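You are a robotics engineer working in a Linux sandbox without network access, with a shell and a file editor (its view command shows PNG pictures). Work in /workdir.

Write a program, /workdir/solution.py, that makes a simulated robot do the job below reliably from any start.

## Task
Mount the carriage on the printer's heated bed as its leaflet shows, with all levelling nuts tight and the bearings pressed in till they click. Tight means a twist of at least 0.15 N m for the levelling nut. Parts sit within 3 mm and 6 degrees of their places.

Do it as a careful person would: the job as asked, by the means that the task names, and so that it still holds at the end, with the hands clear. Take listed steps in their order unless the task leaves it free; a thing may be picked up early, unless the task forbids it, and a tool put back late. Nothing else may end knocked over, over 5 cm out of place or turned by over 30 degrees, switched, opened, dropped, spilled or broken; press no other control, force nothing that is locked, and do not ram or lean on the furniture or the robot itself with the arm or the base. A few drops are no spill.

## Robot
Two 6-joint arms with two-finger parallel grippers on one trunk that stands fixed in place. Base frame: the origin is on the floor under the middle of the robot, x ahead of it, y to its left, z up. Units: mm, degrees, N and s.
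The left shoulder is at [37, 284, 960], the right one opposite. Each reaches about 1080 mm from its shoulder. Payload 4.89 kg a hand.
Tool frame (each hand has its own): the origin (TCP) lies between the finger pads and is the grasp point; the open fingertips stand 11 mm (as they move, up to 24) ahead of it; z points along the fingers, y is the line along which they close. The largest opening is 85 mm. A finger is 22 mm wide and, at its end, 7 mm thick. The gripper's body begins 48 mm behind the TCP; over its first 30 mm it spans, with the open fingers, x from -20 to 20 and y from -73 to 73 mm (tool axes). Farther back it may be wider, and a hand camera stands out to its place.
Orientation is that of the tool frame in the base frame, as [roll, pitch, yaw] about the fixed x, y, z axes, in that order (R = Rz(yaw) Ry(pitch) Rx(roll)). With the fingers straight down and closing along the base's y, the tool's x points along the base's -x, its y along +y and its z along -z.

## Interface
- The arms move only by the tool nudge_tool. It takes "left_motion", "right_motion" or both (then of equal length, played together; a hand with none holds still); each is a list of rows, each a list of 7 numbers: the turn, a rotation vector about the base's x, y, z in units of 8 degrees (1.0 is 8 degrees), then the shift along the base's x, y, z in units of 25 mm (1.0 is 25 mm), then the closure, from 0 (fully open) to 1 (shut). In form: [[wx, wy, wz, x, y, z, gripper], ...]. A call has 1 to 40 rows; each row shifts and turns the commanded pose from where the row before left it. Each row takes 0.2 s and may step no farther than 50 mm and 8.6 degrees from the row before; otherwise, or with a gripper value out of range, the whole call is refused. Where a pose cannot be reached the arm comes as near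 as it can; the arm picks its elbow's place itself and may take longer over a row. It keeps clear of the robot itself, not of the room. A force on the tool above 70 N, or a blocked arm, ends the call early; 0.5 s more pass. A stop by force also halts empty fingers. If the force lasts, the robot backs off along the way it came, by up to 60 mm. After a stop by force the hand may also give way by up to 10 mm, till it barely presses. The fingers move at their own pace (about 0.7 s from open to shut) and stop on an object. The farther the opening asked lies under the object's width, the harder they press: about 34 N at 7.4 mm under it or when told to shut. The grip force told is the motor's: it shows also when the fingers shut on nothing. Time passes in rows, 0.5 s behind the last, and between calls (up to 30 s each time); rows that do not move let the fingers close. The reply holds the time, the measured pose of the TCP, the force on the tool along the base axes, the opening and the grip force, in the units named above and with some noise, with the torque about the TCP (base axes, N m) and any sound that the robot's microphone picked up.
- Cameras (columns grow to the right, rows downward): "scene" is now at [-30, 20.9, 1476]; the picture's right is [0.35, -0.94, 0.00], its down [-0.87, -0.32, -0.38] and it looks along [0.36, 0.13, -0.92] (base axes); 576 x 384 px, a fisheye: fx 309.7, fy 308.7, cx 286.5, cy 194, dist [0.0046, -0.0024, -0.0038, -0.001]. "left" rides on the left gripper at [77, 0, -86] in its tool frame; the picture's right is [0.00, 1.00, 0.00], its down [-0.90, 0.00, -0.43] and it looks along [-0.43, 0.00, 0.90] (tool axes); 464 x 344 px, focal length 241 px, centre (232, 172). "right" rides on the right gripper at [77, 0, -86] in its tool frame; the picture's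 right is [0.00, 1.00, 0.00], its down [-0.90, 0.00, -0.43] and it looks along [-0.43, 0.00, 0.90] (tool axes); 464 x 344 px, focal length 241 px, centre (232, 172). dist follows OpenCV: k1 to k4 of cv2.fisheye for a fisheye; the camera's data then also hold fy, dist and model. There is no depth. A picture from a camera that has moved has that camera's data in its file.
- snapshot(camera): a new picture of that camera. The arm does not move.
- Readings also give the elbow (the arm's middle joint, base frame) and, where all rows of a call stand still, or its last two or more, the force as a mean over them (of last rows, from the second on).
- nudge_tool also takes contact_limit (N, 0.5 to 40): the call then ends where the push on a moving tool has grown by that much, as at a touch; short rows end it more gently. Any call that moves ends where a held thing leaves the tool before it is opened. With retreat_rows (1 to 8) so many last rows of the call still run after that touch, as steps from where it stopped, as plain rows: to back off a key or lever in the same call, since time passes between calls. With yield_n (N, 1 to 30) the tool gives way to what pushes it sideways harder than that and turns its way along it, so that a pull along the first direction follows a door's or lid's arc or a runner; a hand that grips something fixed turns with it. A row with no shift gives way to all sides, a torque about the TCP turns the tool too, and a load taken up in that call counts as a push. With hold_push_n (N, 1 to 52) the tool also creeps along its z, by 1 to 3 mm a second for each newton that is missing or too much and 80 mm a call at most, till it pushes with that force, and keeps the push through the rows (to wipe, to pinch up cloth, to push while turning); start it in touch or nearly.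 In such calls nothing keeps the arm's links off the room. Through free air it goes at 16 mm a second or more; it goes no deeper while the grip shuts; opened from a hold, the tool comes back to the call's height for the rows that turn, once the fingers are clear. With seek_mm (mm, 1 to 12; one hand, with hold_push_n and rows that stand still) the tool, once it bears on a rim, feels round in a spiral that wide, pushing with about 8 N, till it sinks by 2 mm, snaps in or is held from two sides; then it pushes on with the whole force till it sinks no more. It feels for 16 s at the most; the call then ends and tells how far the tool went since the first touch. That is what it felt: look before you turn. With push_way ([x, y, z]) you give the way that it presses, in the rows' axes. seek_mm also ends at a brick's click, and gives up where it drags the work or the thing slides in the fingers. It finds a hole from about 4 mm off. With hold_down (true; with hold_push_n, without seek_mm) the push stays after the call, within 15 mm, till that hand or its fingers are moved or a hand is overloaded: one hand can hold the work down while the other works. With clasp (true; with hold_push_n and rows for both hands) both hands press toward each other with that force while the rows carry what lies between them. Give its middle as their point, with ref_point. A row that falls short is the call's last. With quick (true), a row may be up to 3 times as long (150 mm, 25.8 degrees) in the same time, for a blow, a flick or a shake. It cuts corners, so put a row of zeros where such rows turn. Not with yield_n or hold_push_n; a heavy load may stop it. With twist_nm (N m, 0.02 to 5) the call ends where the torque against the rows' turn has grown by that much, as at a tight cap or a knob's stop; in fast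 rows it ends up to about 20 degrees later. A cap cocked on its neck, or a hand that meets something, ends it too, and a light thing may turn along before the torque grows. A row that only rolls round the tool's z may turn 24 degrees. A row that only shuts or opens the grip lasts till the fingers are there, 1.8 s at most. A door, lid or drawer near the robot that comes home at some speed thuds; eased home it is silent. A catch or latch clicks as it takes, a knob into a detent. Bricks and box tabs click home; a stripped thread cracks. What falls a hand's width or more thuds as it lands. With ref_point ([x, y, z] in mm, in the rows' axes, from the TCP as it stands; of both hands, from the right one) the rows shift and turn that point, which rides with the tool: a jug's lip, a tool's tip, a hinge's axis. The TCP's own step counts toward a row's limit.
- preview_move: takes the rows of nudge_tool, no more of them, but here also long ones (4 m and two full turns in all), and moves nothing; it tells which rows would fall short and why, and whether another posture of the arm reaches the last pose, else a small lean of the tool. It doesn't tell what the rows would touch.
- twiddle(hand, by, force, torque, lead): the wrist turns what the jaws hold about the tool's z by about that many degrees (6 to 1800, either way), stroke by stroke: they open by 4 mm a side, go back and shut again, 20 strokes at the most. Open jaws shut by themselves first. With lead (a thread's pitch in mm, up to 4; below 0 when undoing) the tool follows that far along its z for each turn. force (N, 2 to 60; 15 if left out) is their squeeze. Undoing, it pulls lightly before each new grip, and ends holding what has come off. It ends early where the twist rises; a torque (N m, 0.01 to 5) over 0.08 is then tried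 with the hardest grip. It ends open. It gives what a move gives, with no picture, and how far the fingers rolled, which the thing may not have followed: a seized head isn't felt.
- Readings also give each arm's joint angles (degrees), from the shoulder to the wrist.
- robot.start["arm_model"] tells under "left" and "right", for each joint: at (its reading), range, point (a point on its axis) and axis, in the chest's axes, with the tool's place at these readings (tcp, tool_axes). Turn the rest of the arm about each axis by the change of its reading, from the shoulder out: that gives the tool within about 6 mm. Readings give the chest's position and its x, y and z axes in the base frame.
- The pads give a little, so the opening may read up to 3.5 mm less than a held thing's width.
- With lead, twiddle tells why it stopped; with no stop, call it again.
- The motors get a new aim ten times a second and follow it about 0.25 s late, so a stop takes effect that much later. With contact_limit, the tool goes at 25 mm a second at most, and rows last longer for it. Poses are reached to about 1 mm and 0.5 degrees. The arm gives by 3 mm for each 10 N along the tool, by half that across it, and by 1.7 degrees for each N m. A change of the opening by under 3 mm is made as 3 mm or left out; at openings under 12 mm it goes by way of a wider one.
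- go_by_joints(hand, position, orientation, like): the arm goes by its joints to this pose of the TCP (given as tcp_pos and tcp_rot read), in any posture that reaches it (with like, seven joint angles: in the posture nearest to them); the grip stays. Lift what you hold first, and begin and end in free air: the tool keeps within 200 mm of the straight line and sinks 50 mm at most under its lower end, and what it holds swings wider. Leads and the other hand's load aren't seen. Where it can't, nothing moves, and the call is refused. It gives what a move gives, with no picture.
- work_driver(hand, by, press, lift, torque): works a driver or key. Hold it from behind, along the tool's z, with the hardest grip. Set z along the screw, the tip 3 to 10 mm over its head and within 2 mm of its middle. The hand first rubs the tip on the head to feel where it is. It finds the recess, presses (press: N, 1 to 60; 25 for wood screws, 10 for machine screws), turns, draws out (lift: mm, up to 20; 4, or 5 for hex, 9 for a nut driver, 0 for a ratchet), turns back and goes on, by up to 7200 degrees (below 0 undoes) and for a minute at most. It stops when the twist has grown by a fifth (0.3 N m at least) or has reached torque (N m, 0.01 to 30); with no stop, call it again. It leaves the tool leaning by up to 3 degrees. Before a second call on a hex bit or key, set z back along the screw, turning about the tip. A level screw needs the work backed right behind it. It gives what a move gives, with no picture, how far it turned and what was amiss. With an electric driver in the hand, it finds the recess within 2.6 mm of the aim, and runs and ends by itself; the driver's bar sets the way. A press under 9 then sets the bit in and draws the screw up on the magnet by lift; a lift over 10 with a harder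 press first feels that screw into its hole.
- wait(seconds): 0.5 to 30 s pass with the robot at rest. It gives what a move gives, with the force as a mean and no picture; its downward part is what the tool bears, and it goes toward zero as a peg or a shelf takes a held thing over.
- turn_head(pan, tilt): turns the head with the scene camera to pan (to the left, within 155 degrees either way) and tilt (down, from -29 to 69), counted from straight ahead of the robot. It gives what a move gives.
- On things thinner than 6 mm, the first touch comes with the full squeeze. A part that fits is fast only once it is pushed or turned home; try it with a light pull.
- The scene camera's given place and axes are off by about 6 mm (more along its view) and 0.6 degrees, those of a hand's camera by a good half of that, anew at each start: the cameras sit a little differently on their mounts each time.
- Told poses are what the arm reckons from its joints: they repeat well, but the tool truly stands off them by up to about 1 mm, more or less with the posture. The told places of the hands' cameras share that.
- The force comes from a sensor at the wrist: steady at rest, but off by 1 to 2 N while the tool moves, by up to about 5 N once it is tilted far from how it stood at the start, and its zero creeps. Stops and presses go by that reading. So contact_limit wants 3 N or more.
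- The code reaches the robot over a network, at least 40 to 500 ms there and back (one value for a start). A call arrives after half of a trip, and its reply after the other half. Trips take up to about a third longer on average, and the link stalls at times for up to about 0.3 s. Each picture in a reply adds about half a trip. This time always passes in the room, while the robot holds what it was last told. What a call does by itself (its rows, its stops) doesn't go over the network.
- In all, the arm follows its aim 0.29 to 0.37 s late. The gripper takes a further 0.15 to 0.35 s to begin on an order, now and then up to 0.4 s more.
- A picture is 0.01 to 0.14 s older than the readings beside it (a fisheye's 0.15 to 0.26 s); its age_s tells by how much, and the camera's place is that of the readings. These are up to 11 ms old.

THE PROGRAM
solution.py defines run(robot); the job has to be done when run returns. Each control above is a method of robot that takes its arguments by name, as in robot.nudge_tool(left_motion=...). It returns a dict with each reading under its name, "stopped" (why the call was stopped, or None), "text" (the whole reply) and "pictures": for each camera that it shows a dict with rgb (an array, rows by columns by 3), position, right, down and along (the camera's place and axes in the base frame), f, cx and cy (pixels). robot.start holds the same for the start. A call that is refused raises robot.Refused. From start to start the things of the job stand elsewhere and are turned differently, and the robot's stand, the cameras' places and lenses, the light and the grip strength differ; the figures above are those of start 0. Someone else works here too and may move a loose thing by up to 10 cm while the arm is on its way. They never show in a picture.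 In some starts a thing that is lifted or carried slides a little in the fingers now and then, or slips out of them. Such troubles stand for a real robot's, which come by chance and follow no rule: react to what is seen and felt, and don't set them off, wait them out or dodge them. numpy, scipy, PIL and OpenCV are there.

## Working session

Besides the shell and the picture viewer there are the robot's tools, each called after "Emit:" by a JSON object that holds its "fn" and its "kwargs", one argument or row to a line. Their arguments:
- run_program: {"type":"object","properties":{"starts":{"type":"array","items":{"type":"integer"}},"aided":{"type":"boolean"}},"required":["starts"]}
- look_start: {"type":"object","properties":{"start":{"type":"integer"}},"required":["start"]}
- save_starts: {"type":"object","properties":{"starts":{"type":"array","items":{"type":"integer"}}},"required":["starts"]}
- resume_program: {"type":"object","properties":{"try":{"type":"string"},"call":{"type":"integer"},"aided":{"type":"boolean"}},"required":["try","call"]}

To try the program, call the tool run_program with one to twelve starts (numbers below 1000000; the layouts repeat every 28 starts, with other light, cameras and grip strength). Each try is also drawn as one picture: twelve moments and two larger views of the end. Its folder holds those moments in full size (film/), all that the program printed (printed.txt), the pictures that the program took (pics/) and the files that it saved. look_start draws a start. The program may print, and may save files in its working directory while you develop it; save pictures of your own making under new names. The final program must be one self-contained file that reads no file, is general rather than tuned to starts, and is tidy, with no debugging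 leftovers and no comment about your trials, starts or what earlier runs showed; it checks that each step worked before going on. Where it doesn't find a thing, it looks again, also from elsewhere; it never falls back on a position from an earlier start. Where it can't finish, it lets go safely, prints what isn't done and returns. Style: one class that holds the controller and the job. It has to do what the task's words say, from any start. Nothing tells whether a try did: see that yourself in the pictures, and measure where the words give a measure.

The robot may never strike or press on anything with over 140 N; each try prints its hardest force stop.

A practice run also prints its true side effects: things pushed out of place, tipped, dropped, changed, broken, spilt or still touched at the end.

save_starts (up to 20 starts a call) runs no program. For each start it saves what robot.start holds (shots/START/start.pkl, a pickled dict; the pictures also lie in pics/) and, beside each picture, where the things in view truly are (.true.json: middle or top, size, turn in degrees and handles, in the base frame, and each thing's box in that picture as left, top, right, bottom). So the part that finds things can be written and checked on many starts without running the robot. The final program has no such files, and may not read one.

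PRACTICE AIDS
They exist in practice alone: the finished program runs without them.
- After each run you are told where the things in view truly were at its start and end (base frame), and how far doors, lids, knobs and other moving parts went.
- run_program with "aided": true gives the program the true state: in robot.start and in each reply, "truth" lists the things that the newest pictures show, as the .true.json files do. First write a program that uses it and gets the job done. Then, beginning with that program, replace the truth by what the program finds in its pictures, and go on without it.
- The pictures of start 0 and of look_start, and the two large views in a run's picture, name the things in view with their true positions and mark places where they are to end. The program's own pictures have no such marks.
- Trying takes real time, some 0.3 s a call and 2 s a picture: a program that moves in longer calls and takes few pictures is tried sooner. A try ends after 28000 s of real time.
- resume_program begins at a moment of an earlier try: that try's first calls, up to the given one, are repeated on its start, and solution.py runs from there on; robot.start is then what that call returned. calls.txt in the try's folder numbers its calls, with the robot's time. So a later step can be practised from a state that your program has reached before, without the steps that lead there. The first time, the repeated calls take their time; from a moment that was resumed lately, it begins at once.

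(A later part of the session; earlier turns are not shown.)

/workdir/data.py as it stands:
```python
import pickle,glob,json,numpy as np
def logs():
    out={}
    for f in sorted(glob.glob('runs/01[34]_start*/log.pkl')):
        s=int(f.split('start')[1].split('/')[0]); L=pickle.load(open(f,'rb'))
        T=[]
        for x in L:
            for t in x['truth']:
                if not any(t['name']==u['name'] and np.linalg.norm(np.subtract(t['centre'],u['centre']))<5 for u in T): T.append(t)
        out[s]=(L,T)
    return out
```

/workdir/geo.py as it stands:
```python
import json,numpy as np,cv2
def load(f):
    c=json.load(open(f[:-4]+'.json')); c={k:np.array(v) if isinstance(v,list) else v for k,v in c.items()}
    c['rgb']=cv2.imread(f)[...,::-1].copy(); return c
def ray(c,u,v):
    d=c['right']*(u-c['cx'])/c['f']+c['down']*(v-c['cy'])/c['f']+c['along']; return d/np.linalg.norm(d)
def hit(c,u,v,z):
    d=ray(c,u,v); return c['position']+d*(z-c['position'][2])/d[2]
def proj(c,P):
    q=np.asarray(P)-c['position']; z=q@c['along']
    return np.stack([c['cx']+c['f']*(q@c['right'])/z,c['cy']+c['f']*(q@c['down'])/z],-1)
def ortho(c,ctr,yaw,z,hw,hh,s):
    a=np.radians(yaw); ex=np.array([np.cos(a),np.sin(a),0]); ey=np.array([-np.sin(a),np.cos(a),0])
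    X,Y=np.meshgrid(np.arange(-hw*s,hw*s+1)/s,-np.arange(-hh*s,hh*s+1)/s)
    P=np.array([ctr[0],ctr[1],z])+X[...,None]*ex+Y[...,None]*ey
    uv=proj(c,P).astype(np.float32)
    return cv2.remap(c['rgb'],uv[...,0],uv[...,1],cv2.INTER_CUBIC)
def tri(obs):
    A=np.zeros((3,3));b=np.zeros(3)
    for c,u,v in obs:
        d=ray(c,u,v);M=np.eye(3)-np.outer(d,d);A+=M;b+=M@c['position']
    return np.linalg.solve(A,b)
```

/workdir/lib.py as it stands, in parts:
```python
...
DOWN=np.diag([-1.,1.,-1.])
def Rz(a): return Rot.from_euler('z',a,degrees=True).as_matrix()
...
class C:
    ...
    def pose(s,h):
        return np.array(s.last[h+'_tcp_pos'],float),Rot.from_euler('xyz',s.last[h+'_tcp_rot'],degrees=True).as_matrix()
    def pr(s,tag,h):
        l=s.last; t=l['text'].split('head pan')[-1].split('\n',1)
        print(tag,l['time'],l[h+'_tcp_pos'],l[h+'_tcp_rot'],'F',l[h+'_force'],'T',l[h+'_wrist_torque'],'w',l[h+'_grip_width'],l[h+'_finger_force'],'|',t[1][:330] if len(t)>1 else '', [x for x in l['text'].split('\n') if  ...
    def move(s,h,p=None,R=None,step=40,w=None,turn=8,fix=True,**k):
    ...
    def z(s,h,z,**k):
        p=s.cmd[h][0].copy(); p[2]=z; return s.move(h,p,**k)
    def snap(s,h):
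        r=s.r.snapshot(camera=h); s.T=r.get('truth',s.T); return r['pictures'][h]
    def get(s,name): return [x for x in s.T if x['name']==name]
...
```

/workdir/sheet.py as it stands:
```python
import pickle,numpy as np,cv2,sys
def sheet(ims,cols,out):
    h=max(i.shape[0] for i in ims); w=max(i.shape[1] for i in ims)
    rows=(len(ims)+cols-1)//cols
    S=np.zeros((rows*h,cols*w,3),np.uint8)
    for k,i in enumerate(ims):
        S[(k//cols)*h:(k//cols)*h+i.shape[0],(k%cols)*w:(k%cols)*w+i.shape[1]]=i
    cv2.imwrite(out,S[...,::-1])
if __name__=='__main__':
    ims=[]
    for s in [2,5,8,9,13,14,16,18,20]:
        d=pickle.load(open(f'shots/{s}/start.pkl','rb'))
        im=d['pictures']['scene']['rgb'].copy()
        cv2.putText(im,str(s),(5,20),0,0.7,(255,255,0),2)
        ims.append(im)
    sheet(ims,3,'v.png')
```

View /workdir/v.png

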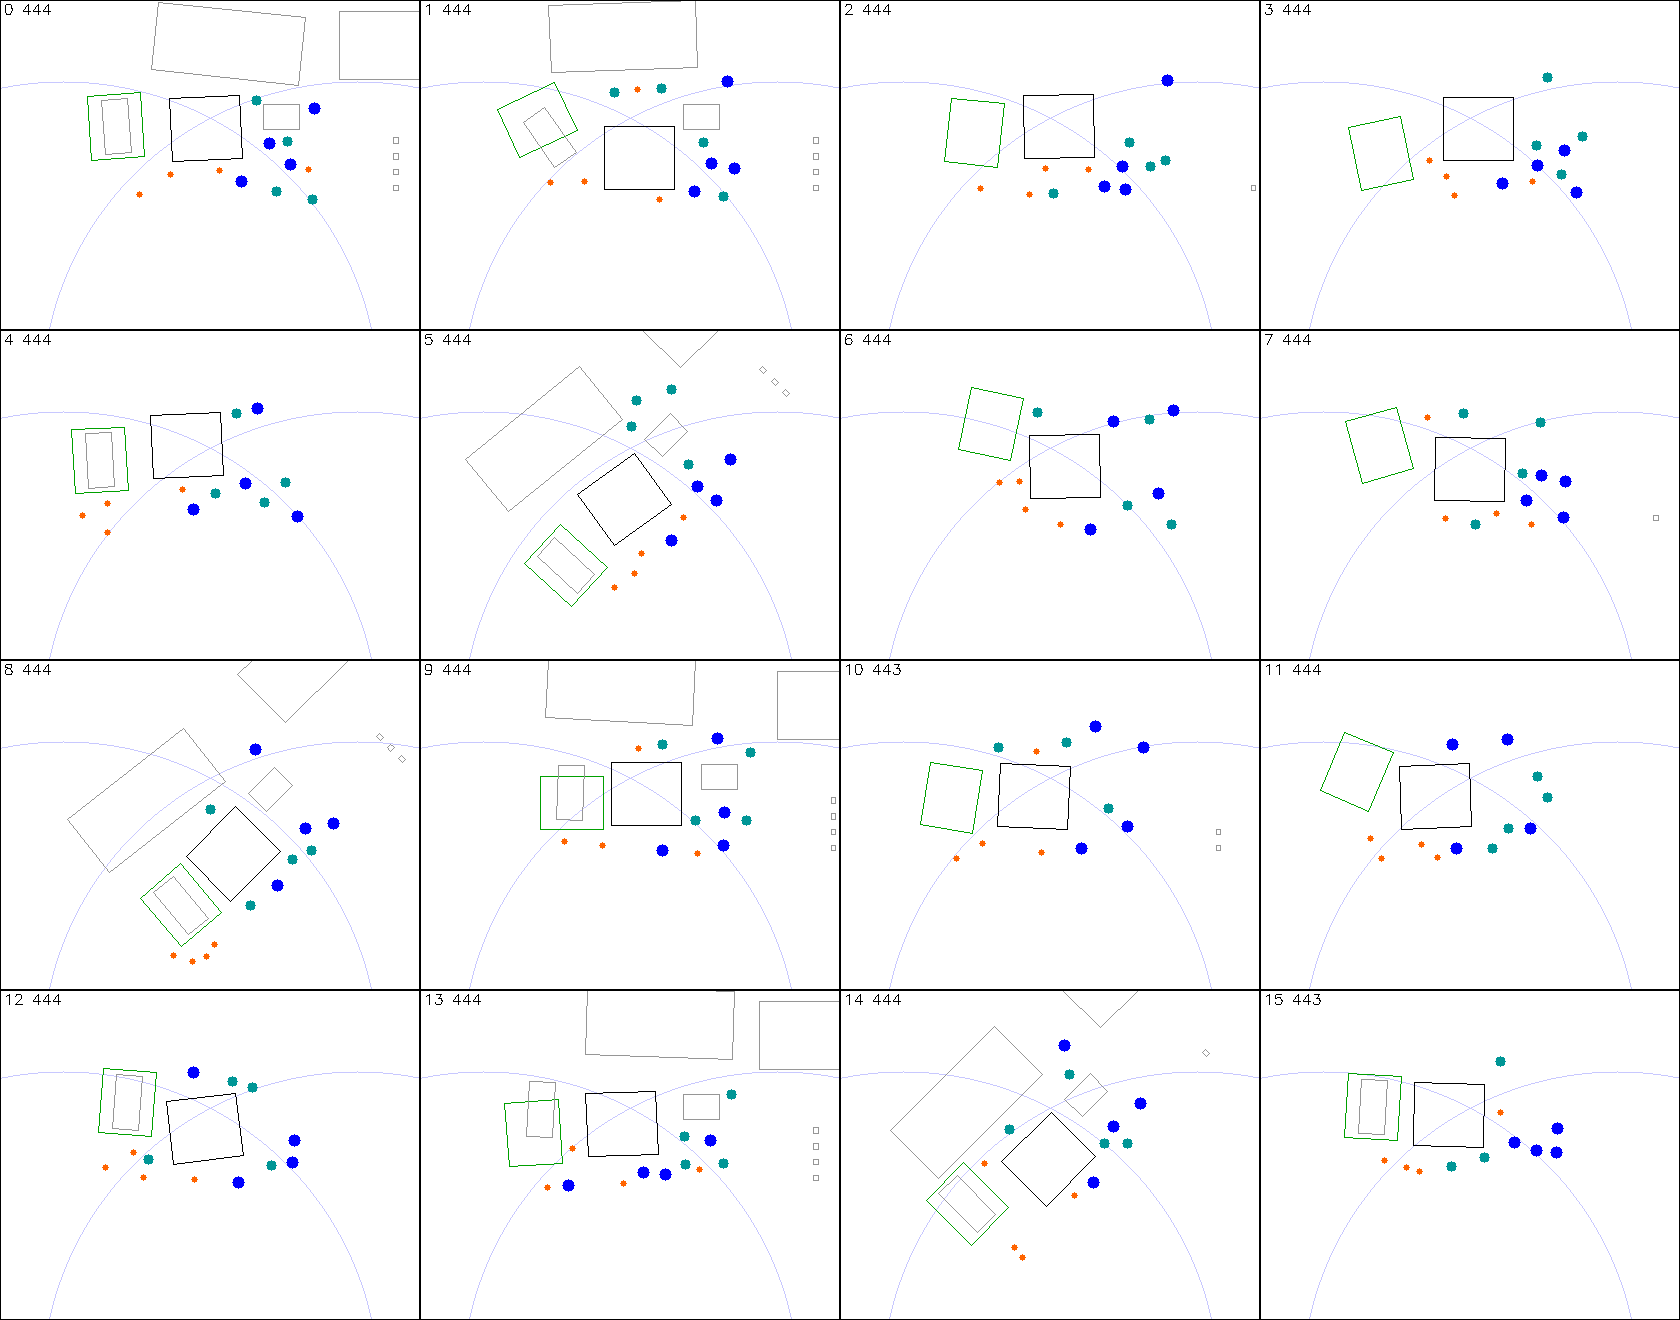

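View /workdir/v1.png

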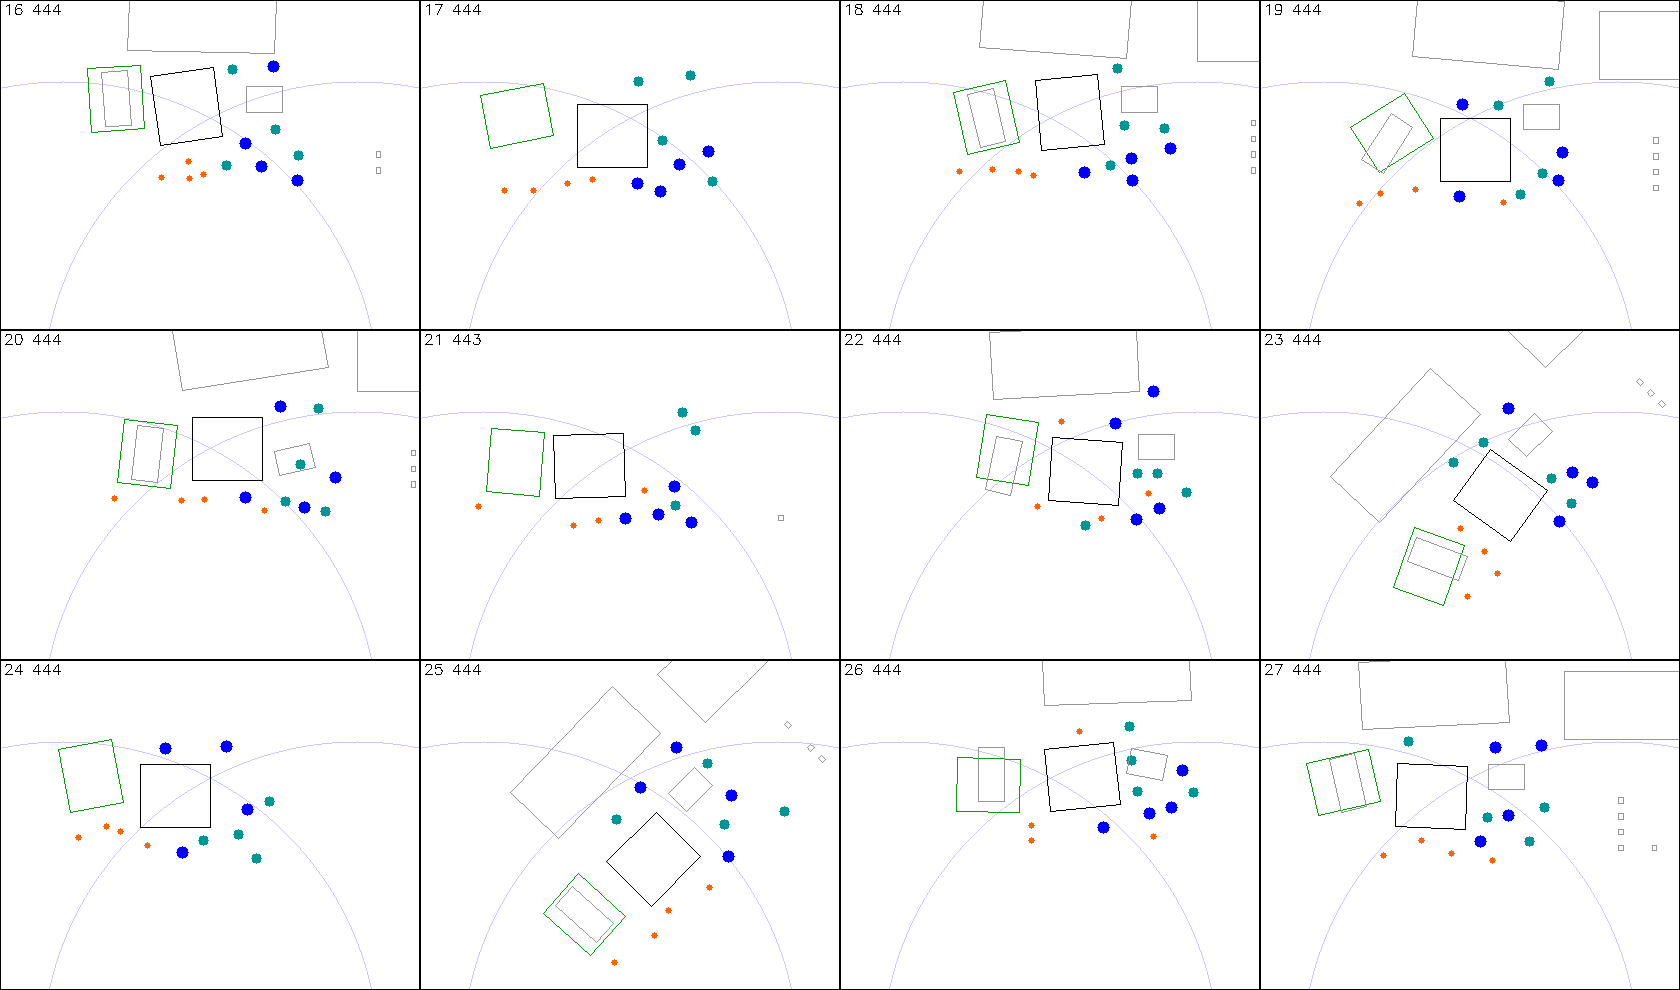

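```bash
cd /workdir && for r in 009 010 011 012; do echo == $r; tail -n 4 runs/${r}_start8/calls.txt | cut -c1-200; tail -n 12 runs/${r}_start8/printed.txt | cut -c1-260; done; ls runs/012_start8
```

```text
== 009
126 315.1 s snapshot
127 317.5 s twiddle
128 317.6 s snapshot
129 318.8 s nudge_tool
levelling nut [([480.0, -28.0, 747.0], -171.0, 180), ([655.0, -170.0, 777.0], -155.0, 0), ([727.0, -352.0, 747.0], 73.0, 0)]
heated bed [([643.0, -67.0, 759.0], -44.0, 0)]
tw 315.1 [654.6, -170.4, 806.5] [178.7, -0.2, -139.4] F [0.3, -0.3, 0.1] T [0.06, 0.06, 0.01] w 0.0 28.5 | fingers rolled: 360.0
strokes: 3
stopped: the grip shut on nothing []
levelling nut [([480.0, -28.0, 747.0], -171.0, 180), ([646.0, -160.0, 776.0], -168.0, 0), ([727.0, -352.0, 747.0], 73.0, 0)]
heated bed [([638.0, -57.0, 759.0], -46.0, 0)]
tw 317.5 [654.6, -170.5, 806.5] [178.7, -0.2, -139.4] F [0.3, -0.5, 0.1] T [0.06, 0.02, 0.01] w 0.0 27.9 | fingers rolled: 0.0
strokes: 0
stopped: the jaws are shut, and hold nothing []
levelling nut [([480.0, -28.0, 747.0], -171.0, 180), ([646.0, -160.0, 776.0], -168.0, 0), ([727.0, -352.0, 747.0], 73.0, 0)]
heated bed [([638.0, -57.0, 759.0], -46.0, 0)]
== 010
132 241.8 s snapshot
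133 243.2 s nudge_tool
134 247.2 s nudge_tool
135 248.6 s nudge_tool
turn 227.3 [536.0, -55.3, 790.0] [-179.9, 0.1, -151.5] F [1.8, 1.8, 5.4] T [-0.04, -0.06, 0.06] w 25.9 0.0 |  []
turn 229.7 [535.6, -55.3, 790.0] [179.6, -0.1, 48.6] F [1.0, 1.9, 3.6] T [-0.04, -0.06, 0.04] w 25.9 0.4 |  []
{'name': 'levelling nut', 'centre': [487.0, -33.0, 747.0], 'size': [34.0, 34.0, 14.0], 'yaw': -170.0, 'tilt': 180, 'foot_top_z': [740.0, 754.0]} [646.0, -69.0, 759.0] -43.0
open 231.6 [535.6, -55.4, 790.1] [179.5, -0.1, 48.5] F [-0.2, 0.5, -0.4] T [-0.07, -0.01, 0.0] w 46.7 0.1 |  []
back 235.6 [534.6, -55.6, 788.3] [-180.0, 0.1, 8.6] F [0.2, 0.1, -0.3] T [-0.01, 0.03, -0.01] w 46.7 0.0 |  []
shut 236.9 [534.6, -56.0, 790.1] [179.9, 0.0, 8.7] F [-1.3, -0.7, 3.6] T [-0.07, -0.01, -0.03] w 25.9 0.4 |  []
turn 239.3 [535.1, -55.7, 790.1] [-179.9, 0.2, -151.7] F [1.7, 1.5, 4.5] T [-0.01, -0.09, 0.06] w 25.9 0.0 |  []
turn 241.7 [535.0, -55.6, 790.1] [179.8, -0.1, 48.4] F [0.9, 2.2, 3.9] T [-0.15, -0.04, 0.04] w 25.9 0.8 |  []
{'name': 'levelling nut', 'centre': [487.0, -33.0, 747.0], 'size': [34.0, 34.0, 14.0], 'yaw': -170.0, 'tilt': 180, 'foot_top_z': [740.0, 754.0]} [646.0, -69.0, 759.0] -43.0
open 243.2 [534.8, -55.9, 788.3] [179.8, -0.1, 48.7] F [0.4, 0.1, 0.2] T [-0.02, 0.05, 0.01] w 47.2 0.1 |  []
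back 247.2 [535.0, -55.7, 788.5] [-180.0, 0.1, 8.9] F [0.2, -0.5, 0.1] T [0.06, 0.02, 0.0] w 47.2 0.0 |  []
shut 248.6 [535.1, -56.0, 789.9] [179.8, 0.0, 8.3] F [-0.6, -1.0, 3.6] T [-0.1, -0.01, -0.03] w 26.4 0.7 |  []
== 011
130 228.6 s snapshot
131 230.4 s nudge_tool
132 234.4 s nudge_tool
133 236.4 s nudge_tool
real 137.2 turn 211.9 [654.9, -170.6, 790.0] [179.8, 0.3, -170.0] F [-0.1, 0.6, 2.2] T [-0.1, -0.13, 0.1] w 33.3 34.5 |  []
real 153.5 turn 215.5 [655.2, -170.4, 789.9] [179.8, -0.2, 29.7] F [0.4, 0.1, 3.2] T [0.05, 0.07, 0.01] w 33.3 34.2 |  []
{'name': 'levelling nut', 'centre': [655.0, -171.0, 775.0], 'size': [34.0, 34.0, 14.0], 'yaw': 72.0, 'tilt': 0, 'foot_top_z': [768.0, 782.0]} [644.0, -68.0, 759.0] -44.0
real 156.6 open 217.0 [655.1, -170.5, 788.5] [179.7, -0.2, 30.1] F [0.4, 0.2, -0.2] T [-0.04, 0.06, 0.0] w 46.7 0.0 |  []
real 159.5 back 220.9 [655.3, -170.3, 788.4] [-180.0, 0.1, -9.8] F [0.5, 0.0, 0.1] T [0.0, 0.08, -0.01] w 46.7 0.0 |  []
real 165.1 shut 223.2 [655.3, -170.4, 790.0] [-179.8, 0.0, -10.2] F [-0.3, -0.6, 4.6] T [0.03, 0.14, 0.02] w 33.6 35.0 |  []
real 175.6 turn 226.0 [654.6, -170.1, 789.9] [179.8, 0.0, -169.8] F [0.7, -0.3, 2.1] T [0.19, 0.15, 0.09] w 33.6 34.5 |  []
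real 185.4 turn 228.5 [655.6, -170.0, 789.6] [179.7, -0.1, 30.0] F [1.7, 3.0, 3.9] T [0.03, 0.05, 0.03] w 33.3 34.8 |  []
{'name': 'levelling nut', 'centre': [655.0, -170.0, 774.0], 'size': [34.0, 34.0, 14.0], 'yaw': 111.0, 'tilt': 0, 'foot_top_z': [767.0, 781.0]} [644.0, -67.0, 759.0] -44.0
real 188.8 open 230.4 [655.6, -170.0, 789.6] [179.7, -0.1, 30.0] F [0.1, -0.8, -0.2] T [0.11, 0.02, 0.0] w 47.2 0.0 |  []
real 192.7 back 234.4 [655.4, -170.7, 788.1] [179.7, 0.1, -10.0] F [0.2, 0.2, 0.2] T [-0.03, 0.03, 0.0] w 47.2 0.1 |  []
real 199.1 shut 236.4 [655.7, -170.1, 790.1] [179.9, -0.1, -10.0] F [2.0, 0.5, 4.0] T [-0.01, 0.06, -0.01] w 33.9 35.0 |  []
== 012
187 306.3 s nudge_tool
188 307.7 s nudge_tool
189 309.0 s nudge_tool
190 309.1 s snapshot
r282 push8 265.4 [602.4, -72.4, 799.5] [180.0, -0.3, -133.7] F [-2.2, -0.9, 8.9] T [-0.07, 0.03, -0.01] w 24.0 35.2 |  []
r290 push16 267.2 [602.2, -72.2, 798.5] [-179.9, -0.3, -133.8] F [-3.8, -1.0, 15.2] T [-0.14, 0.05, -0.04] w 24.0 36.2 |  []
r298 push28 269.0 [602.4, -71.6, 795.5] [-179.8, 0.0, -133.7] F [-6.3, 1.2, 24.4] T [-0.12, -0.07, -0.03] w 24.8 35.7 |  []
linear bearing [([767.0, -1.0, 747.0], -85.0, 0), ([641.0, -109.0, 775.0], -44.0, 1), ([602.0, -72.0, 776.0], -44.0, 8), ([494.0, -116.0, 747.0], -27.0, 0)]
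grip 279.9 [494.3, -116.1, 768.8] [179.7, 0.0, -116.9] F [0.3, -0.3, 0.0] T [0.04, 0.04, 0.01] w 24.0 35.2 |  []
touch 286.9 [644.3, -24.5, 798.4] [179.5, 0.0, -133.8] F [0.6, 0.3, 0.5] T [-0.04, 0.06, 0.01] w 24.0 34.3 | stopped in row 9 (right hand): the force on the tool changed by as much as was asked; the commanded pose now lies on the row's line, as far along as th
linear bearing [([767.0, -1.0, 747.0], -85.0, 0), ([641.0, -109.0, 775.0], -44.0, 1), ([602.0, -72.0, 776.0], -44.0, 8), ([645.0, -24.0, 777.0], -45.0, 1)]
r342 push8 288.8 [644.6, -24.4, 798.2] [179.4, 0.0, -133.7] F [-1.2, -0.7, 8.4] T [-0.02, 0.17, 0.03] w 24.0 34.8 |  []
r349 push16 290.6 [645.1, -24.5, 797.4] [179.3, 0.0, -133.7] F [-3.0, -1.8, 14.7] T [0.0, 0.28, 0.06] w 24.0 35.5 |  []
r356 push28 292.4 [646.0, -23.8, 793.9] [179.2, 0.3, -133.7] F [-2.0, -2.2, 23.9] T [0.25, 0.35, 0.05] w 24.8 35.3 |  []
linear bearing [([767.0, -1.0, 747.0], -85.0, 0), ([641.0, -108.0, 775.0], -45.0, 1), ([602.0, -72.0, 776.0], -44.0, 8), ([646.0, -24.0, 776.0], -44.0, 8)]
drag 306.3 [624.3, -146.7, 796.1] [-179.8, -0.6, 135.9] F [0.6, 2.5, 0.5] T [-0.15, 0.1, 0.15] w 14.1 36.1 |  []
calls.txt
film
film.png
pics
printed.txt
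solution.py
```

```bash
cd /workdir && cat > prog.py <<'E'
def run(robot):
    c=C(robot); h='right'
    c.grip[h]=1-44/85
    c.move(h,w=44,fix=False); c.move(h,fix=False)
    p=c.pose(h)[0]; p[2]=795
    c.cmd[h]=c.pose(h); c.move(h,p); c.pr('up',h)
    c.move(h,w=26,fix=False); c.move(h,fix=False); c.pr('shut',h)
    for k in range(26):
        c.last=robot.nudge_tool(right_motion=[[0,0,-12/8,0,0,0,c.grip[h]]]+[[0,0,0,0,0,0,c.grip[h]]]*2)
        l=c.last
        r=robot.snapshot(camera=h); c.T=r['truth']
        n=min(c.get('levelling nut'),key=lambda x:np.linalg.norm(np.subtract(x['centre'],p)))
        b=c.get('heated bed')[0]
        print(k,l['right_tcp_pos'],l['right_tcp_rot'][2],l['right_force'],l['right_wrist_torque'],'nut',n['centre'],n['yaw'],'bed',b['centre'],b['yaw'],[x for x in l['text'].split('\n') if 'heard' in x])
        if abs(l['right_wrist_torque'][2])>0.6: break
    print(l['text'])
E
cat lib.py prog.py > solution.py
```

```text
(no output)
```

Emit:
{"fn": "resume_program", "kwargs": {
  "try": "runs/011_start8",
  "call": 133,
  "aided": true
}}

```text
start 8: the program ran to its end; ended at 285 s after 58 calls; force stops 0; side effects: hb nut1 is still touched; picture: runs/015_start8/film.png
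truly, at the start (base frame, mm): heated bed middle [640.0, -67.0, 759.0], turned -45.0 degrees; bed carriage middle [493.0, 83.0, 763.0], turned 40.0 degrees; silicone spacer middle [348.0, 9.0, 749.0], turned -5.0 degrees; silicone spacer middle [333.0, 51.0, 749.0], turned -41.0 degrees; silicone spacer middle [382.0, -13.0, 749.0], turned -145.0 degrees; silicone spacer middle [351.0, 104.0, 749.0], turned 90.0 degrees; levelling nut middle [550.0, -194.0, 747.0], turned 61.0 degrees; linear bearing middle [767.0, -1.0, 747.0], turned -85.0 degrees; levelling nut middle [712.0, -271.0, 747.0], turned 164.0 degrees; linear bearing middle [623.0, -235.0, 747.0], turned -125.0 degrees; levelling nut middle [727.0, -352.0, 747.0], turned 73.0 degrees; linear bearing middle [649.0, -290.0, 747.0], turned -72.0 degrees; levelling nut middle [940.0, -129.0, 747.0], turned 116.0 degrees; linear bearing middle [494.0, -116.0, 747.0], turned -27.0 degrees; printer bed leaflet middle [793.0, 183.0, 873.0], turned -52.0 degrees; red lead middle [846.0, -450.0, 742.0]
truly, at the end (base frame, mm): heated bed middle [694.0, -75.0, 760.0], turned -72.0 degrees; bed carriage middle [694.0, -75.0, 774.0], turned -72.0 degrees; silicone spacer middle [781.0, -131.0, 754.0], turned -31.0 degrees; silicone spacer middle [656.0, -172.0, 755.0], turned -57.0 degrees; silicone spacer middle [600.0, -12.0, 755.0], turned 61.0 degrees; levelling nut middle [656.0, -171.0, 775.0], turned 159.0 degrees; linear bearing middle [796.0, 4.0, 748.0], turned -78.0 degrees; levelling nut middle [712.0, -271.0, 747.0], turned 164.0 degrees; linear bearing middle [623.0, -235.0, 747.0], turned -125.0 degrees; levelling nut middle [727.0, -352.0, 747.0], turned 73.0 degrees; levelling nut middle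 [940.0, -129.0, 747.0], turned 116.0 degrees; linear bearing middle [494.0, -116.0, 747.0], turned -27.0 degrees; bearing rack middle [833.0, -191.0, 743.0], turned -47.0 degrees; carriage rest middle [493.0, 83.0, 746.0], turned 40.0 degrees; printer bed leaflet middle [793.0, 183.0, 873.0], turned -52.0 degrees; red lead middle [846.0, -450.0, 742.0]
.8, -170.1, 794.8] 169.9 [-0.5, 3.4, -0.3] [-0.12, -0.01, 0.01] nut [657.0, -170.0, 774.0] -70.0 bed [645.0, -67.0, 759.0] -44.0 []
15 [655.9, -170.0, 794.8] 157.9 [0.2, 0.5, 0.2] [0.01, 0.0, 0.01] nut [657.0, -170.0, 774.0] -82.0 bed [645.0, -67.0, 759.0] -44.0 []
16 [655.9, -170.1, 794.8] 145.9 [-0.3, 3.3, 0.0] [-0.09, 0.0, 0.03] nut [657.0, -171.0, 774.0] -94.0 bed [645.0, -68.0, 759.0] -44.0 []
17 [656.0, -170.0, 794.8] 134.2 [0.8, 0.7, -0.7] [-0.03, 0.05, 0.02] nut [657.0, -171.0, 774.0] -105.0 bed [645.0, -68.0, 759.0] -44.0 []
18 [656.2, -171.1, 794.8] 121.9 [-0.1, 0.4, -0.7] [0.06, 0.06, 0.0] nut [657.0, -172.0, 774.0] -118.0 bed [645.0, -69.0, 759.0] -44.0 []
19 [656.0, -171.0, 795.0] 109.9 [-0.1, 0.0, -1.4] [0.01, 0.01, 0.03] nut [657.0, -172.0, 774.0] -130.0 bed [645.0, -69.0, 760.0] -44.0 []
20 [656.0, -171.0, 794.8] 98.3 [-0.1, -0.4, -0.9] [0.08, -0.02, 0.06] nut [656.0, -172.0, 774.0] -141.0 bed [645.0, -69.0, 760.0] -44.0 []
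21 [656.5, -170.9, 795.0] 86.2 [-0.8, -0.1, -0.7] [0.02, -0.04, 0.14] nut [657.0, -172.0, 774.0] -153.0 bed [645.0, -69.0, 760.0] -44.0 []
22 [656.1, -170.9, 794.8] 74.2 [-1.2, 0.2, -1.1] [0.0, 0.02, 0.24] nut [656.0, -172.0, 774.0] -165.0 bed [645.0, -68.0, 760.0] -44.0 []
23 [656.1, -171.0, 795.1] 62.3 [-0.5, 0.5, -0.9] [0.0, 0.01, 0.14] nut [656.0, -172.0, 774.0] -177.0 bed [657.0, -68.0, 760.0] -51.0 []
24 [656.0, -170.8, 795.1] 50.3 [-2.0, -0.5, 0.0] [0.04, -0.21, 0.23] nut [656.0, -171.0, 774.0] 171.0 bed [675.0, -70.0, 760.0] -61.0 []
25 [655.9, -170.7, 795.4] 38.2 [-0.8, 0.4, -1.3] [0.01, 0.05, 0.22] nut [656.0, -171.0, 775.0] 159.0 bed [694.0, -75.0, 760.0] -72.0 []
time: 284.4
left_tcp_pos: [500.6, 299.6, 949.2]
left_tcp_rot: [180.0, -0.2, -179.9]
left_force: [-0.8, -0.1, -0.2]
left_mean force: [-0.9, 0.1, -0.22]
left_wrist_torque: [-0.01, -0.12, -0.03]
left_grip_width: 30.4
left_finger_force: 0.1
left_joint angles: [-1.7, -0.5, 0.0, 120.1, 119.4, 90.0, -1.7]
left_elbow: [57.0, 412.8, 1385.0]
right_tcp_pos: [655.9, -170.7, 795.4]
right_tcp_rot: [179.8, 0.0, 38.2]
right_force: [-0.8, 0.4, -1.3]
right_mean force: [-0.73, 0.33, -1.28]
right_wrist_torque: [0.01, 0.05, 0.22]
right_grip_width: 33.9
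right_finger_force: 35.1
right_joint angles: [10.8, 35.5, 0.0, 97.9, 133.4, 90.2, 152.6]
right_elbow: [301.1, -366.9, 1305.9]
right joints allow a turn about the tool's z of: [20.0, -320.0]
chest position: [0.2, 0.0, 959.9]
chest axes: [[1.0, 0.0, -0.0001], [0.0, 1.0, 0.0], [0.0001, 0.0, 1.0]]
head pan, tilt: [13.0, 34.9]
```

```bash
cd /workdir
cat > prog.py <<'E'
def run(robot):
    c=C(robot); h='left'
    b=c.get('heated bed')[0]; B=np.array(b['centre'])
    def st(tag):
        c.snap(h); b=c.get('heated bed')[0]; l=c.last
        print(tag,l['time'],l[h+'_tcp_pos'],l[h+'_force'],l[h+'_wrist_torque'],b['centre'],b['yaw'],l['stopped'])
    c.move('right',[380,-400,1020],DOWN)
    c.move(h,[B[0]-10,B[1],1020],DOWN,w=60)
    c.z(h,775); st('above')
    c.z(h,755,contact_limit=4,step=3); st('touch')
    g=c.grip[h]
    for F,d in ((8,(-20,0)),(15,(20,0)),(15,(-20,-20)),(25,(20,20))):
        c.last=robot.nudge_tool(left_motion=[[0,0,0,0,0,0,g]]*3+[[0,0,0,d[0]/125,d[1]/125,0,g]]*5,hold_push_n=F); st(f'drag{F} {d}')
    c.last=robot.nudge_tool(left_motion=[[0,0,0,0,0,0,g]]*3+[[0,0,.25,0,0,0,g]]*5,hold_push_n=15); st(f'turn')
    print(c.last['text'].split('head pan')[1])
    c.cmd[h]=c.pose(h); c.z(h,850); st('up')
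E
cat lib.py prog.py > solution.py
```

```text
(no output)
```

Emit:
{"fn": "run_program", "kwargs": {
  "starts": [28],
  "aided": true
}}

```text
start 28: the program ran to its end; ended at 22 s after 18 calls; force stops 0; side effects: none; picture: runs/016_start28/film.png
truly, at the start (base frame, mm): heated bed middle [827.0, 11.0, 759.0], turned -87.0 degrees; bed carriage middle [833.0, 268.0, 763.0], turned 4.0 degrees; silicone spacer middle [706.0, -27.0, 749.0], turned -150.0 degrees; silicone spacer middle [638.0, 201.0, 749.0], turned -64.0 degrees; silicone spacer middle [696.0, 113.0, 749.0], turned 33.0 degrees; silicone spacer middle [710.0, -280.0, 749.0], turned 37.0 degrees; levelling nut middle [675.0, -89.0, 747.0], turned 10.0 degrees; linear bearing middle [646.0, -190.0, 747.0], turned 7.0 degrees; levelling nut middle [723.0, -229.0, 747.0], turned 131.0 degrees; linear bearing middle [625.0, -293.0, 747.0], turned 160.0 degrees; levelling nut middle [785.0, -171.0, 747.0], turned 105.0 degrees; linear bearing middle [790.0, -221.0, 747.0], turned 13.0 degrees; levelling nut middle [885.0, -299.0, 747.0], turned 125.0 degrees; linear bearing middle [907.0, -132.0, 747.0], turned -88.0 degrees; red lead middle [680.0, -417.0, 742.0]; blue lead middle [770.0, -417.0, 742.0]
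truly, at the end (base frame, mm): heated bed middle [852.0, 16.0, 759.0], turned -85.0 degrees; bed carriage middle [833.0, 268.0, 763.0], turned 4.0 degrees; silicone spacer middle [706.0, -27.0, 749.0], turned -150.0 degrees; silicone spacer middle [710.0, -280.0, 749.0], turned 37.0 degrees; levelling nut middle [675.0, -89.0, 747.0], turned 10.0 degrees; levelling nut middle [723.0, -229.0, 747.0], turned 131.0 degrees; linear bearing middle [625.0, -293.0, 747.0], turned 160.0 degrees; levelling nut middle [785.0, -171.0, 747.0], turned 105.0 degrees; linear bearing middle [790.0, -221.0, 747.0], turned 13.0 degrees; levelling nut middle [885.0, -299.0, 747.0], turned 125.0 degrees; linear bearing middle [907.0, -132.0, 747.0], turned -88.0 degrees; printer bed leaflet middle [1069.0, -53.0, 873.0], turned -96.0 degrees; bearing rack middle [860.0, -205.0, 743.0], turned -90.0 degrees; carriage rest middle [833.0, 268.0, 746.0], turned 4.0 degrees; red lead middle [680.0, -417.0, 742.0]; red plug middle [657.0, -532.0, 746.0], turned -180.0 degrees
above 6.9 [817.4, 11.0, 775.2] [0.3, 0.3, 0.5] [-0.04, 0.03, 0.01] [827.0, 11.0, 759.0] -87.0 None
touch 8.8 [817.3, 11.0, 763.7] [0.2, 0.0, 2.0] [0.0, 0.02, 0.02] [827.0, 11.0, 759.0] -87.0 stopped in row 6 (left hand): the force on the tool changed by as much as was asked; the commanded pose now lies on the row's line, as far along as the tool got
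drag8 (-20, 0) 11.2 [799.5, 11.1, 763.5] [5.6, 0.4, 9.3] [0.03, 0.17, -0.02] [827.0, 11.0, 759.0] -87.0 None
drag15 (20, 0) 13.6 [816.1, 10.0, 764.1] [-8.2, 0.0, 16.2] [0.04, 0.19, 0.01] [843.0, 10.0, 759.0] -87.0 None
drag15 (-20, -20) 15.6 [810.4, 3.0, 763.8] [0.1, 0.0, 0.9] [0.01, -0.01, -0.02] [834.0, 2.0, 759.0] -85.0 stopped in row 7 (left hand): the held thing left the tool; the commanded pose is now the measured one
drag25 (20, 20) 18.7 [829.8, 21.0, 765.3] [-10.2, -0.6, 27.8] [-0.28, 0.44, 0.06] [852.0, 16.0, 759.0] -85.0 None
turn 20.7 [831.5, 22.8, 764.5] [0.2, -0.3, 0.6] [0.05, 0.03, -0.01] [852.0, 16.0, 759.0] -85.0 stopped in row 7 (left hand): the held thing left the tool; the commanded pose is now the measured one
, tilt: [-23.1, 53.7]
stopped in row 7 (left hand): the held thing left the tool; the commanded pose is now the measured one
up 22.1 [831.8, 22.8, 850.0] [0.2, -0.3, -0.2] [0.06, 0.02, -0.02] [852.0, 16.0, 759.0] -85.0 None
```

```bash
cd /workdir && cat > prog.py <<'E'
def run(robot):
    c=C(robot); h='left'
    def bed():
        c.snap('left'); b=c.get('heated bed')[0]; return np.array(b['centre'])*[1,1,0],b['yaw']
    def st(tag):
        B,y=bed(); l=c.last
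        print(tag,l['time'],l['left_tcp_pos'],l['left_force'],l['left_wrist_torque'],l['left_grip_width'],l['right_tcp_pos'],l['right_force'],l['right_grip_width'],B,y,l['stopped'])
    def screws():
        B,y=bed(); s=sorted([B+Rz(y)@[i*80,j*65,0] for i in(1,-1) for j in(1,-1)],key=lambda p:p[0])[:2]
        return sorted(s,key=lambda p:-p[1])
    c.move('right',[380,-400,1020],DOWN)
    c.move(h,[780,50,1020],DOWN,w=30)
    s=screws()[0]
    c.move(h,s+[0,0,830],Rz(-90)@DOWN); c.z(h,785); c.move(h,w=0); c.move(h); st('pinch')
    c.move(h,s+[-30,0,785],step=4); st('pull')
    c.move(h,s+[0,0,785],step=4); st('push')
    c.move(h,w=30); c.z(h,850)
    s=screws()
    c.move(h,s[0]+[0,0,830]); c.z(h,785)
    c.move('right',s[1]+[0,0,830],Rz(90)@DOWN,w=30); c.z('right',785); st('two')
    c.last=robot.nudge_tool(left_motion=[[0]*6+[1]]*2,right_motion=[[0]*6+[1]]*2); st('shut')
    c.last=robot.nudge_tool(left_motion=[[0,0,0,-.2,0,0,1]]*6,right_motion=[[0,0,0,-.2,0,0,1]]*6); st('pull2')
    c.last=robot.nudge_tool(left_motion=[[0,0,0,0,-.2,0,1]]*6,right_motion=[[0,0,0,0,-.2,0,1]]*6); st('pull2')
    print(c.last['text'].split('head pan')[1])
E
cat lib.py prog.py > solution.py
```

```text
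(no output)
```

Emit:
{"fn": "run_program", "kwargs": {
  "starts": [44],
  "aided": true
}}

```text
start 44: the program ran to its end; ended at 32 s after 26 calls; force stops 0; side effects: hb bed is still touched; picture: runs/017_start44/film.png
truly, at the start (base frame, mm): heated bed middle [890.0, 66.0, 759.0], turned 8.0 degrees; bed carriage middle [912.0, 268.0, 763.0], turned 4.0 degrees; silicone spacer middle [687.0, 138.0, 749.0], turned -71.0 degrees; silicone spacer middle [684.0, 60.0, 749.0], turned 68.0 degrees; silicone spacer middle [734.0, 62.0, 749.0], turned -127.0 degrees; silicone spacer middle [697.0, 18.0, 749.0], turned 62.0 degrees; levelling nut middle [680.0, -251.0, 747.0], turned 85.0 degrees; linear bearing middle [722.0, -48.0, 747.0], turned 25.0 degrees; levelling nut middle [784.0, -101.0, 747.0], turned -132.0 degrees; linear bearing middle [751.0, -252.0, 747.0], turned 63.0 degrees; levelling nut middle [719.0, -147.0, 747.0], turned 128.0 degrees; linear bearing middle [824.0, -187.0, 747.0], turned -151.0 degrees; levelling nut middle [1003.0, -181.0, 747.0], turned 6.0 degrees; red lead middle [730.0, -367.0, 742.0]; red plug middle [707.0, -482.0, 746.0], turned -180.0 degrees; blue lead middle [820.0, -367.0, 742.0]
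truly, at the end (base frame, mm): heated bed middle [861.0, 39.0, 759.0], turned 10.0 degrees; bed carriage middle [912.0, 268.0, 763.0], turned 4.0 degrees; silicone spacer middle [687.0, 138.0, 749.0], turned -71.0 degrees; silicone spacer middle [684.0, 60.0, 749.0], turned 68.0 degrees; silicone spacer middle [734.0, 62.0, 749.0], turned -127.0 degrees; silicone spacer middle [697.0, 18.0, 749.0], turned 62.0 degrees; levelling nut middle [680.0, -251.0, 747.0], turned 85.0 degrees; linear bearing middle [722.0, -48.0, 747.0], turned 25.0 degrees; levelling nut middle [784.0, -101.0, 747.0], turned -132.0 degrees; levelling nut middle [719.0, -147.0, 747.0], turned 128.0 degrees; bearing rack middle [910.0, -155.0, 743.0], turned -90.0 degrees; printer bed leaflet middle [1143.0, 23.0, 873.0], turned -91.0 degrees
pinch 10.8 [801.5, 119.7, 785.3] [-1.0, 0.0, -0.2] [-0.02, 0.11, 0.02] 4.3 [380.6, -400.3, 1019.9] [-0.2, 0.2, -0.3] 85.3 [890.  66.   0.] 8.0 None
pull 13.2 [771.1, 119.0, 785.3] [1.9, 0.1, -0.4] [-0.07, 0.0, 0.01] 4.3 [380.7, -400.3, 1019.8] [0.0, -0.1, -0.4] 85.3 [864.  73.   0.] 12.0 None
push 15.8 [800.8, 119.4, 785.3] [-2.5, -0.5, 0.0] [-0.03, -0.07, -0.03] 4.3 [380.6, -400.3, 1019.9] [-0.5, 0.3, -0.6] 85.3 [891.  70.   0.] 10.0 None
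two 25.7 [800.6, 120.5, 785.2] [-0.4, -0.3, 0.0] [0.04, -0.06, 0.01] 30.0 [823.2, -8.5, 784.5] [-0.2, 0.0, 0.0] 29.5 [891.  70.   0.] 10.0 None
shut 27.6 [800.5, 120.5, 785.1] [-1.0, -0.4, -0.2] [0.13, 0.04, 0.01] 4.3 [823.3, -8.5, 784.5] [0.0, 0.2, 0.2] 4.3 [891.  70.   0.] 10.0 None
pull2 29.7 [771.0, 120.6, 785.3] [1.7, 0.8, -0.6] [0.08, 0.04, 0.01] 4.3 [793.7, -8.3, 784.4] [0.7, -0.9, -0.2] 4.3 [861.  70.   0.] 10.0 None
pull2 31.9 [770.7, 90.5, 785.2] [-2.9, 2.9, 0.8] [0.06, -0.07, -0.01] 4.3 [793.5, -38.4, 784.2] [1.6, 0.5, -0.2] 4.3 [861.  39.   0.] 10.0 None
, tilt: [19.8, 48.3]
```

```bash
cd /workdir
cat > t3.py <<'E'
from data import *
from geo import *
from sheet import sheet
D=logs()
np.set_printoptions(precision=4,suppress=True)
ims=[]
for s,(L,T) in D.items():
    xs=[x for x in L if x['tag']=='cal']
    for x in (xs[1],xs[4]):
        p,R=x['pose']; c=x['pic']
        if s in(41,42,28): print(s,x['hand'],R.T@(c['position']-p),R.T@c['along'],c['f'],c['cx'],c['cy'],list(c), c['position'],c['along'])
    x=xs[1 if s%2 else 4]; ims.append(x['pic']['rgb'])
sheet(ims,4,'v.png')
E
python t3.py
```

```text
41 left [ 77.2273   0.482  -85.7022] [-0.4306  0.0008  0.9025] 240.9 232.0 172.0 ['position', 'right', 'down', 'along', 'f', 'cx', 'cy', 'age_s', 'rgb'] [740.1  49.2 985.6] [ 0.4071 -0.1403 -0.9025]
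41 right [ 76.6954   0.1011 -86.4662] [-0.4296  0.0008  0.9031] 240.9 232.0 172.0 ['position', 'right', 'down', 'along', 'f', 'cx', 'cy', 'age_s', 'rgb'] [740.1  -5.3 986.3] [ 0.3974  0.1591 -0.9038]
42 left [ 77.1037   1.0459 -85.9639] [-0.4311  0.001   0.9023] 240.9 232.0 172.0 ['position', 'right', 'down', 'along', 'f', 'cx', 'cy', 'age_s', 'rgb'] [640.8  33.5 985.1] [ 0.3975 -0.1627 -0.903 ]
42 right [ 76.8955   0.4047 -85.8684] [-0.4319 -0.0004  0.9019] 240.9 232.0 172.0 ['position', 'right', 'down', 'along', 'f', 'cx', 'cy', 'age_s', 'rgb'] [640.9 -27.4 985. ] [ 0.3991  0.1732 -0.9004]
28 left [ 76.289   -0.2062 -85.7331] [-0.4301  0.0009  0.9028] 240.9 232.0 172.0 ['position', 'right', 'down', 'along', 'f', 'cx', 'cy', 'age_s', 'rgb'] [755.2  36.2 985.9] [ 0.4072 -0.1434 -0.902 ]
28 right [ 76.5589  -0.0114 -85.9338] [-0.431  -0.0012  0.9024] 240.9 232.0 172.0 ['position', 'right', 'down', 'along', 'f', 'cx', 'cy', 'age_s', 'rgb'] [754.8 -16.4 985.7] [ 0.4053  0.1511 -0.9016]
```

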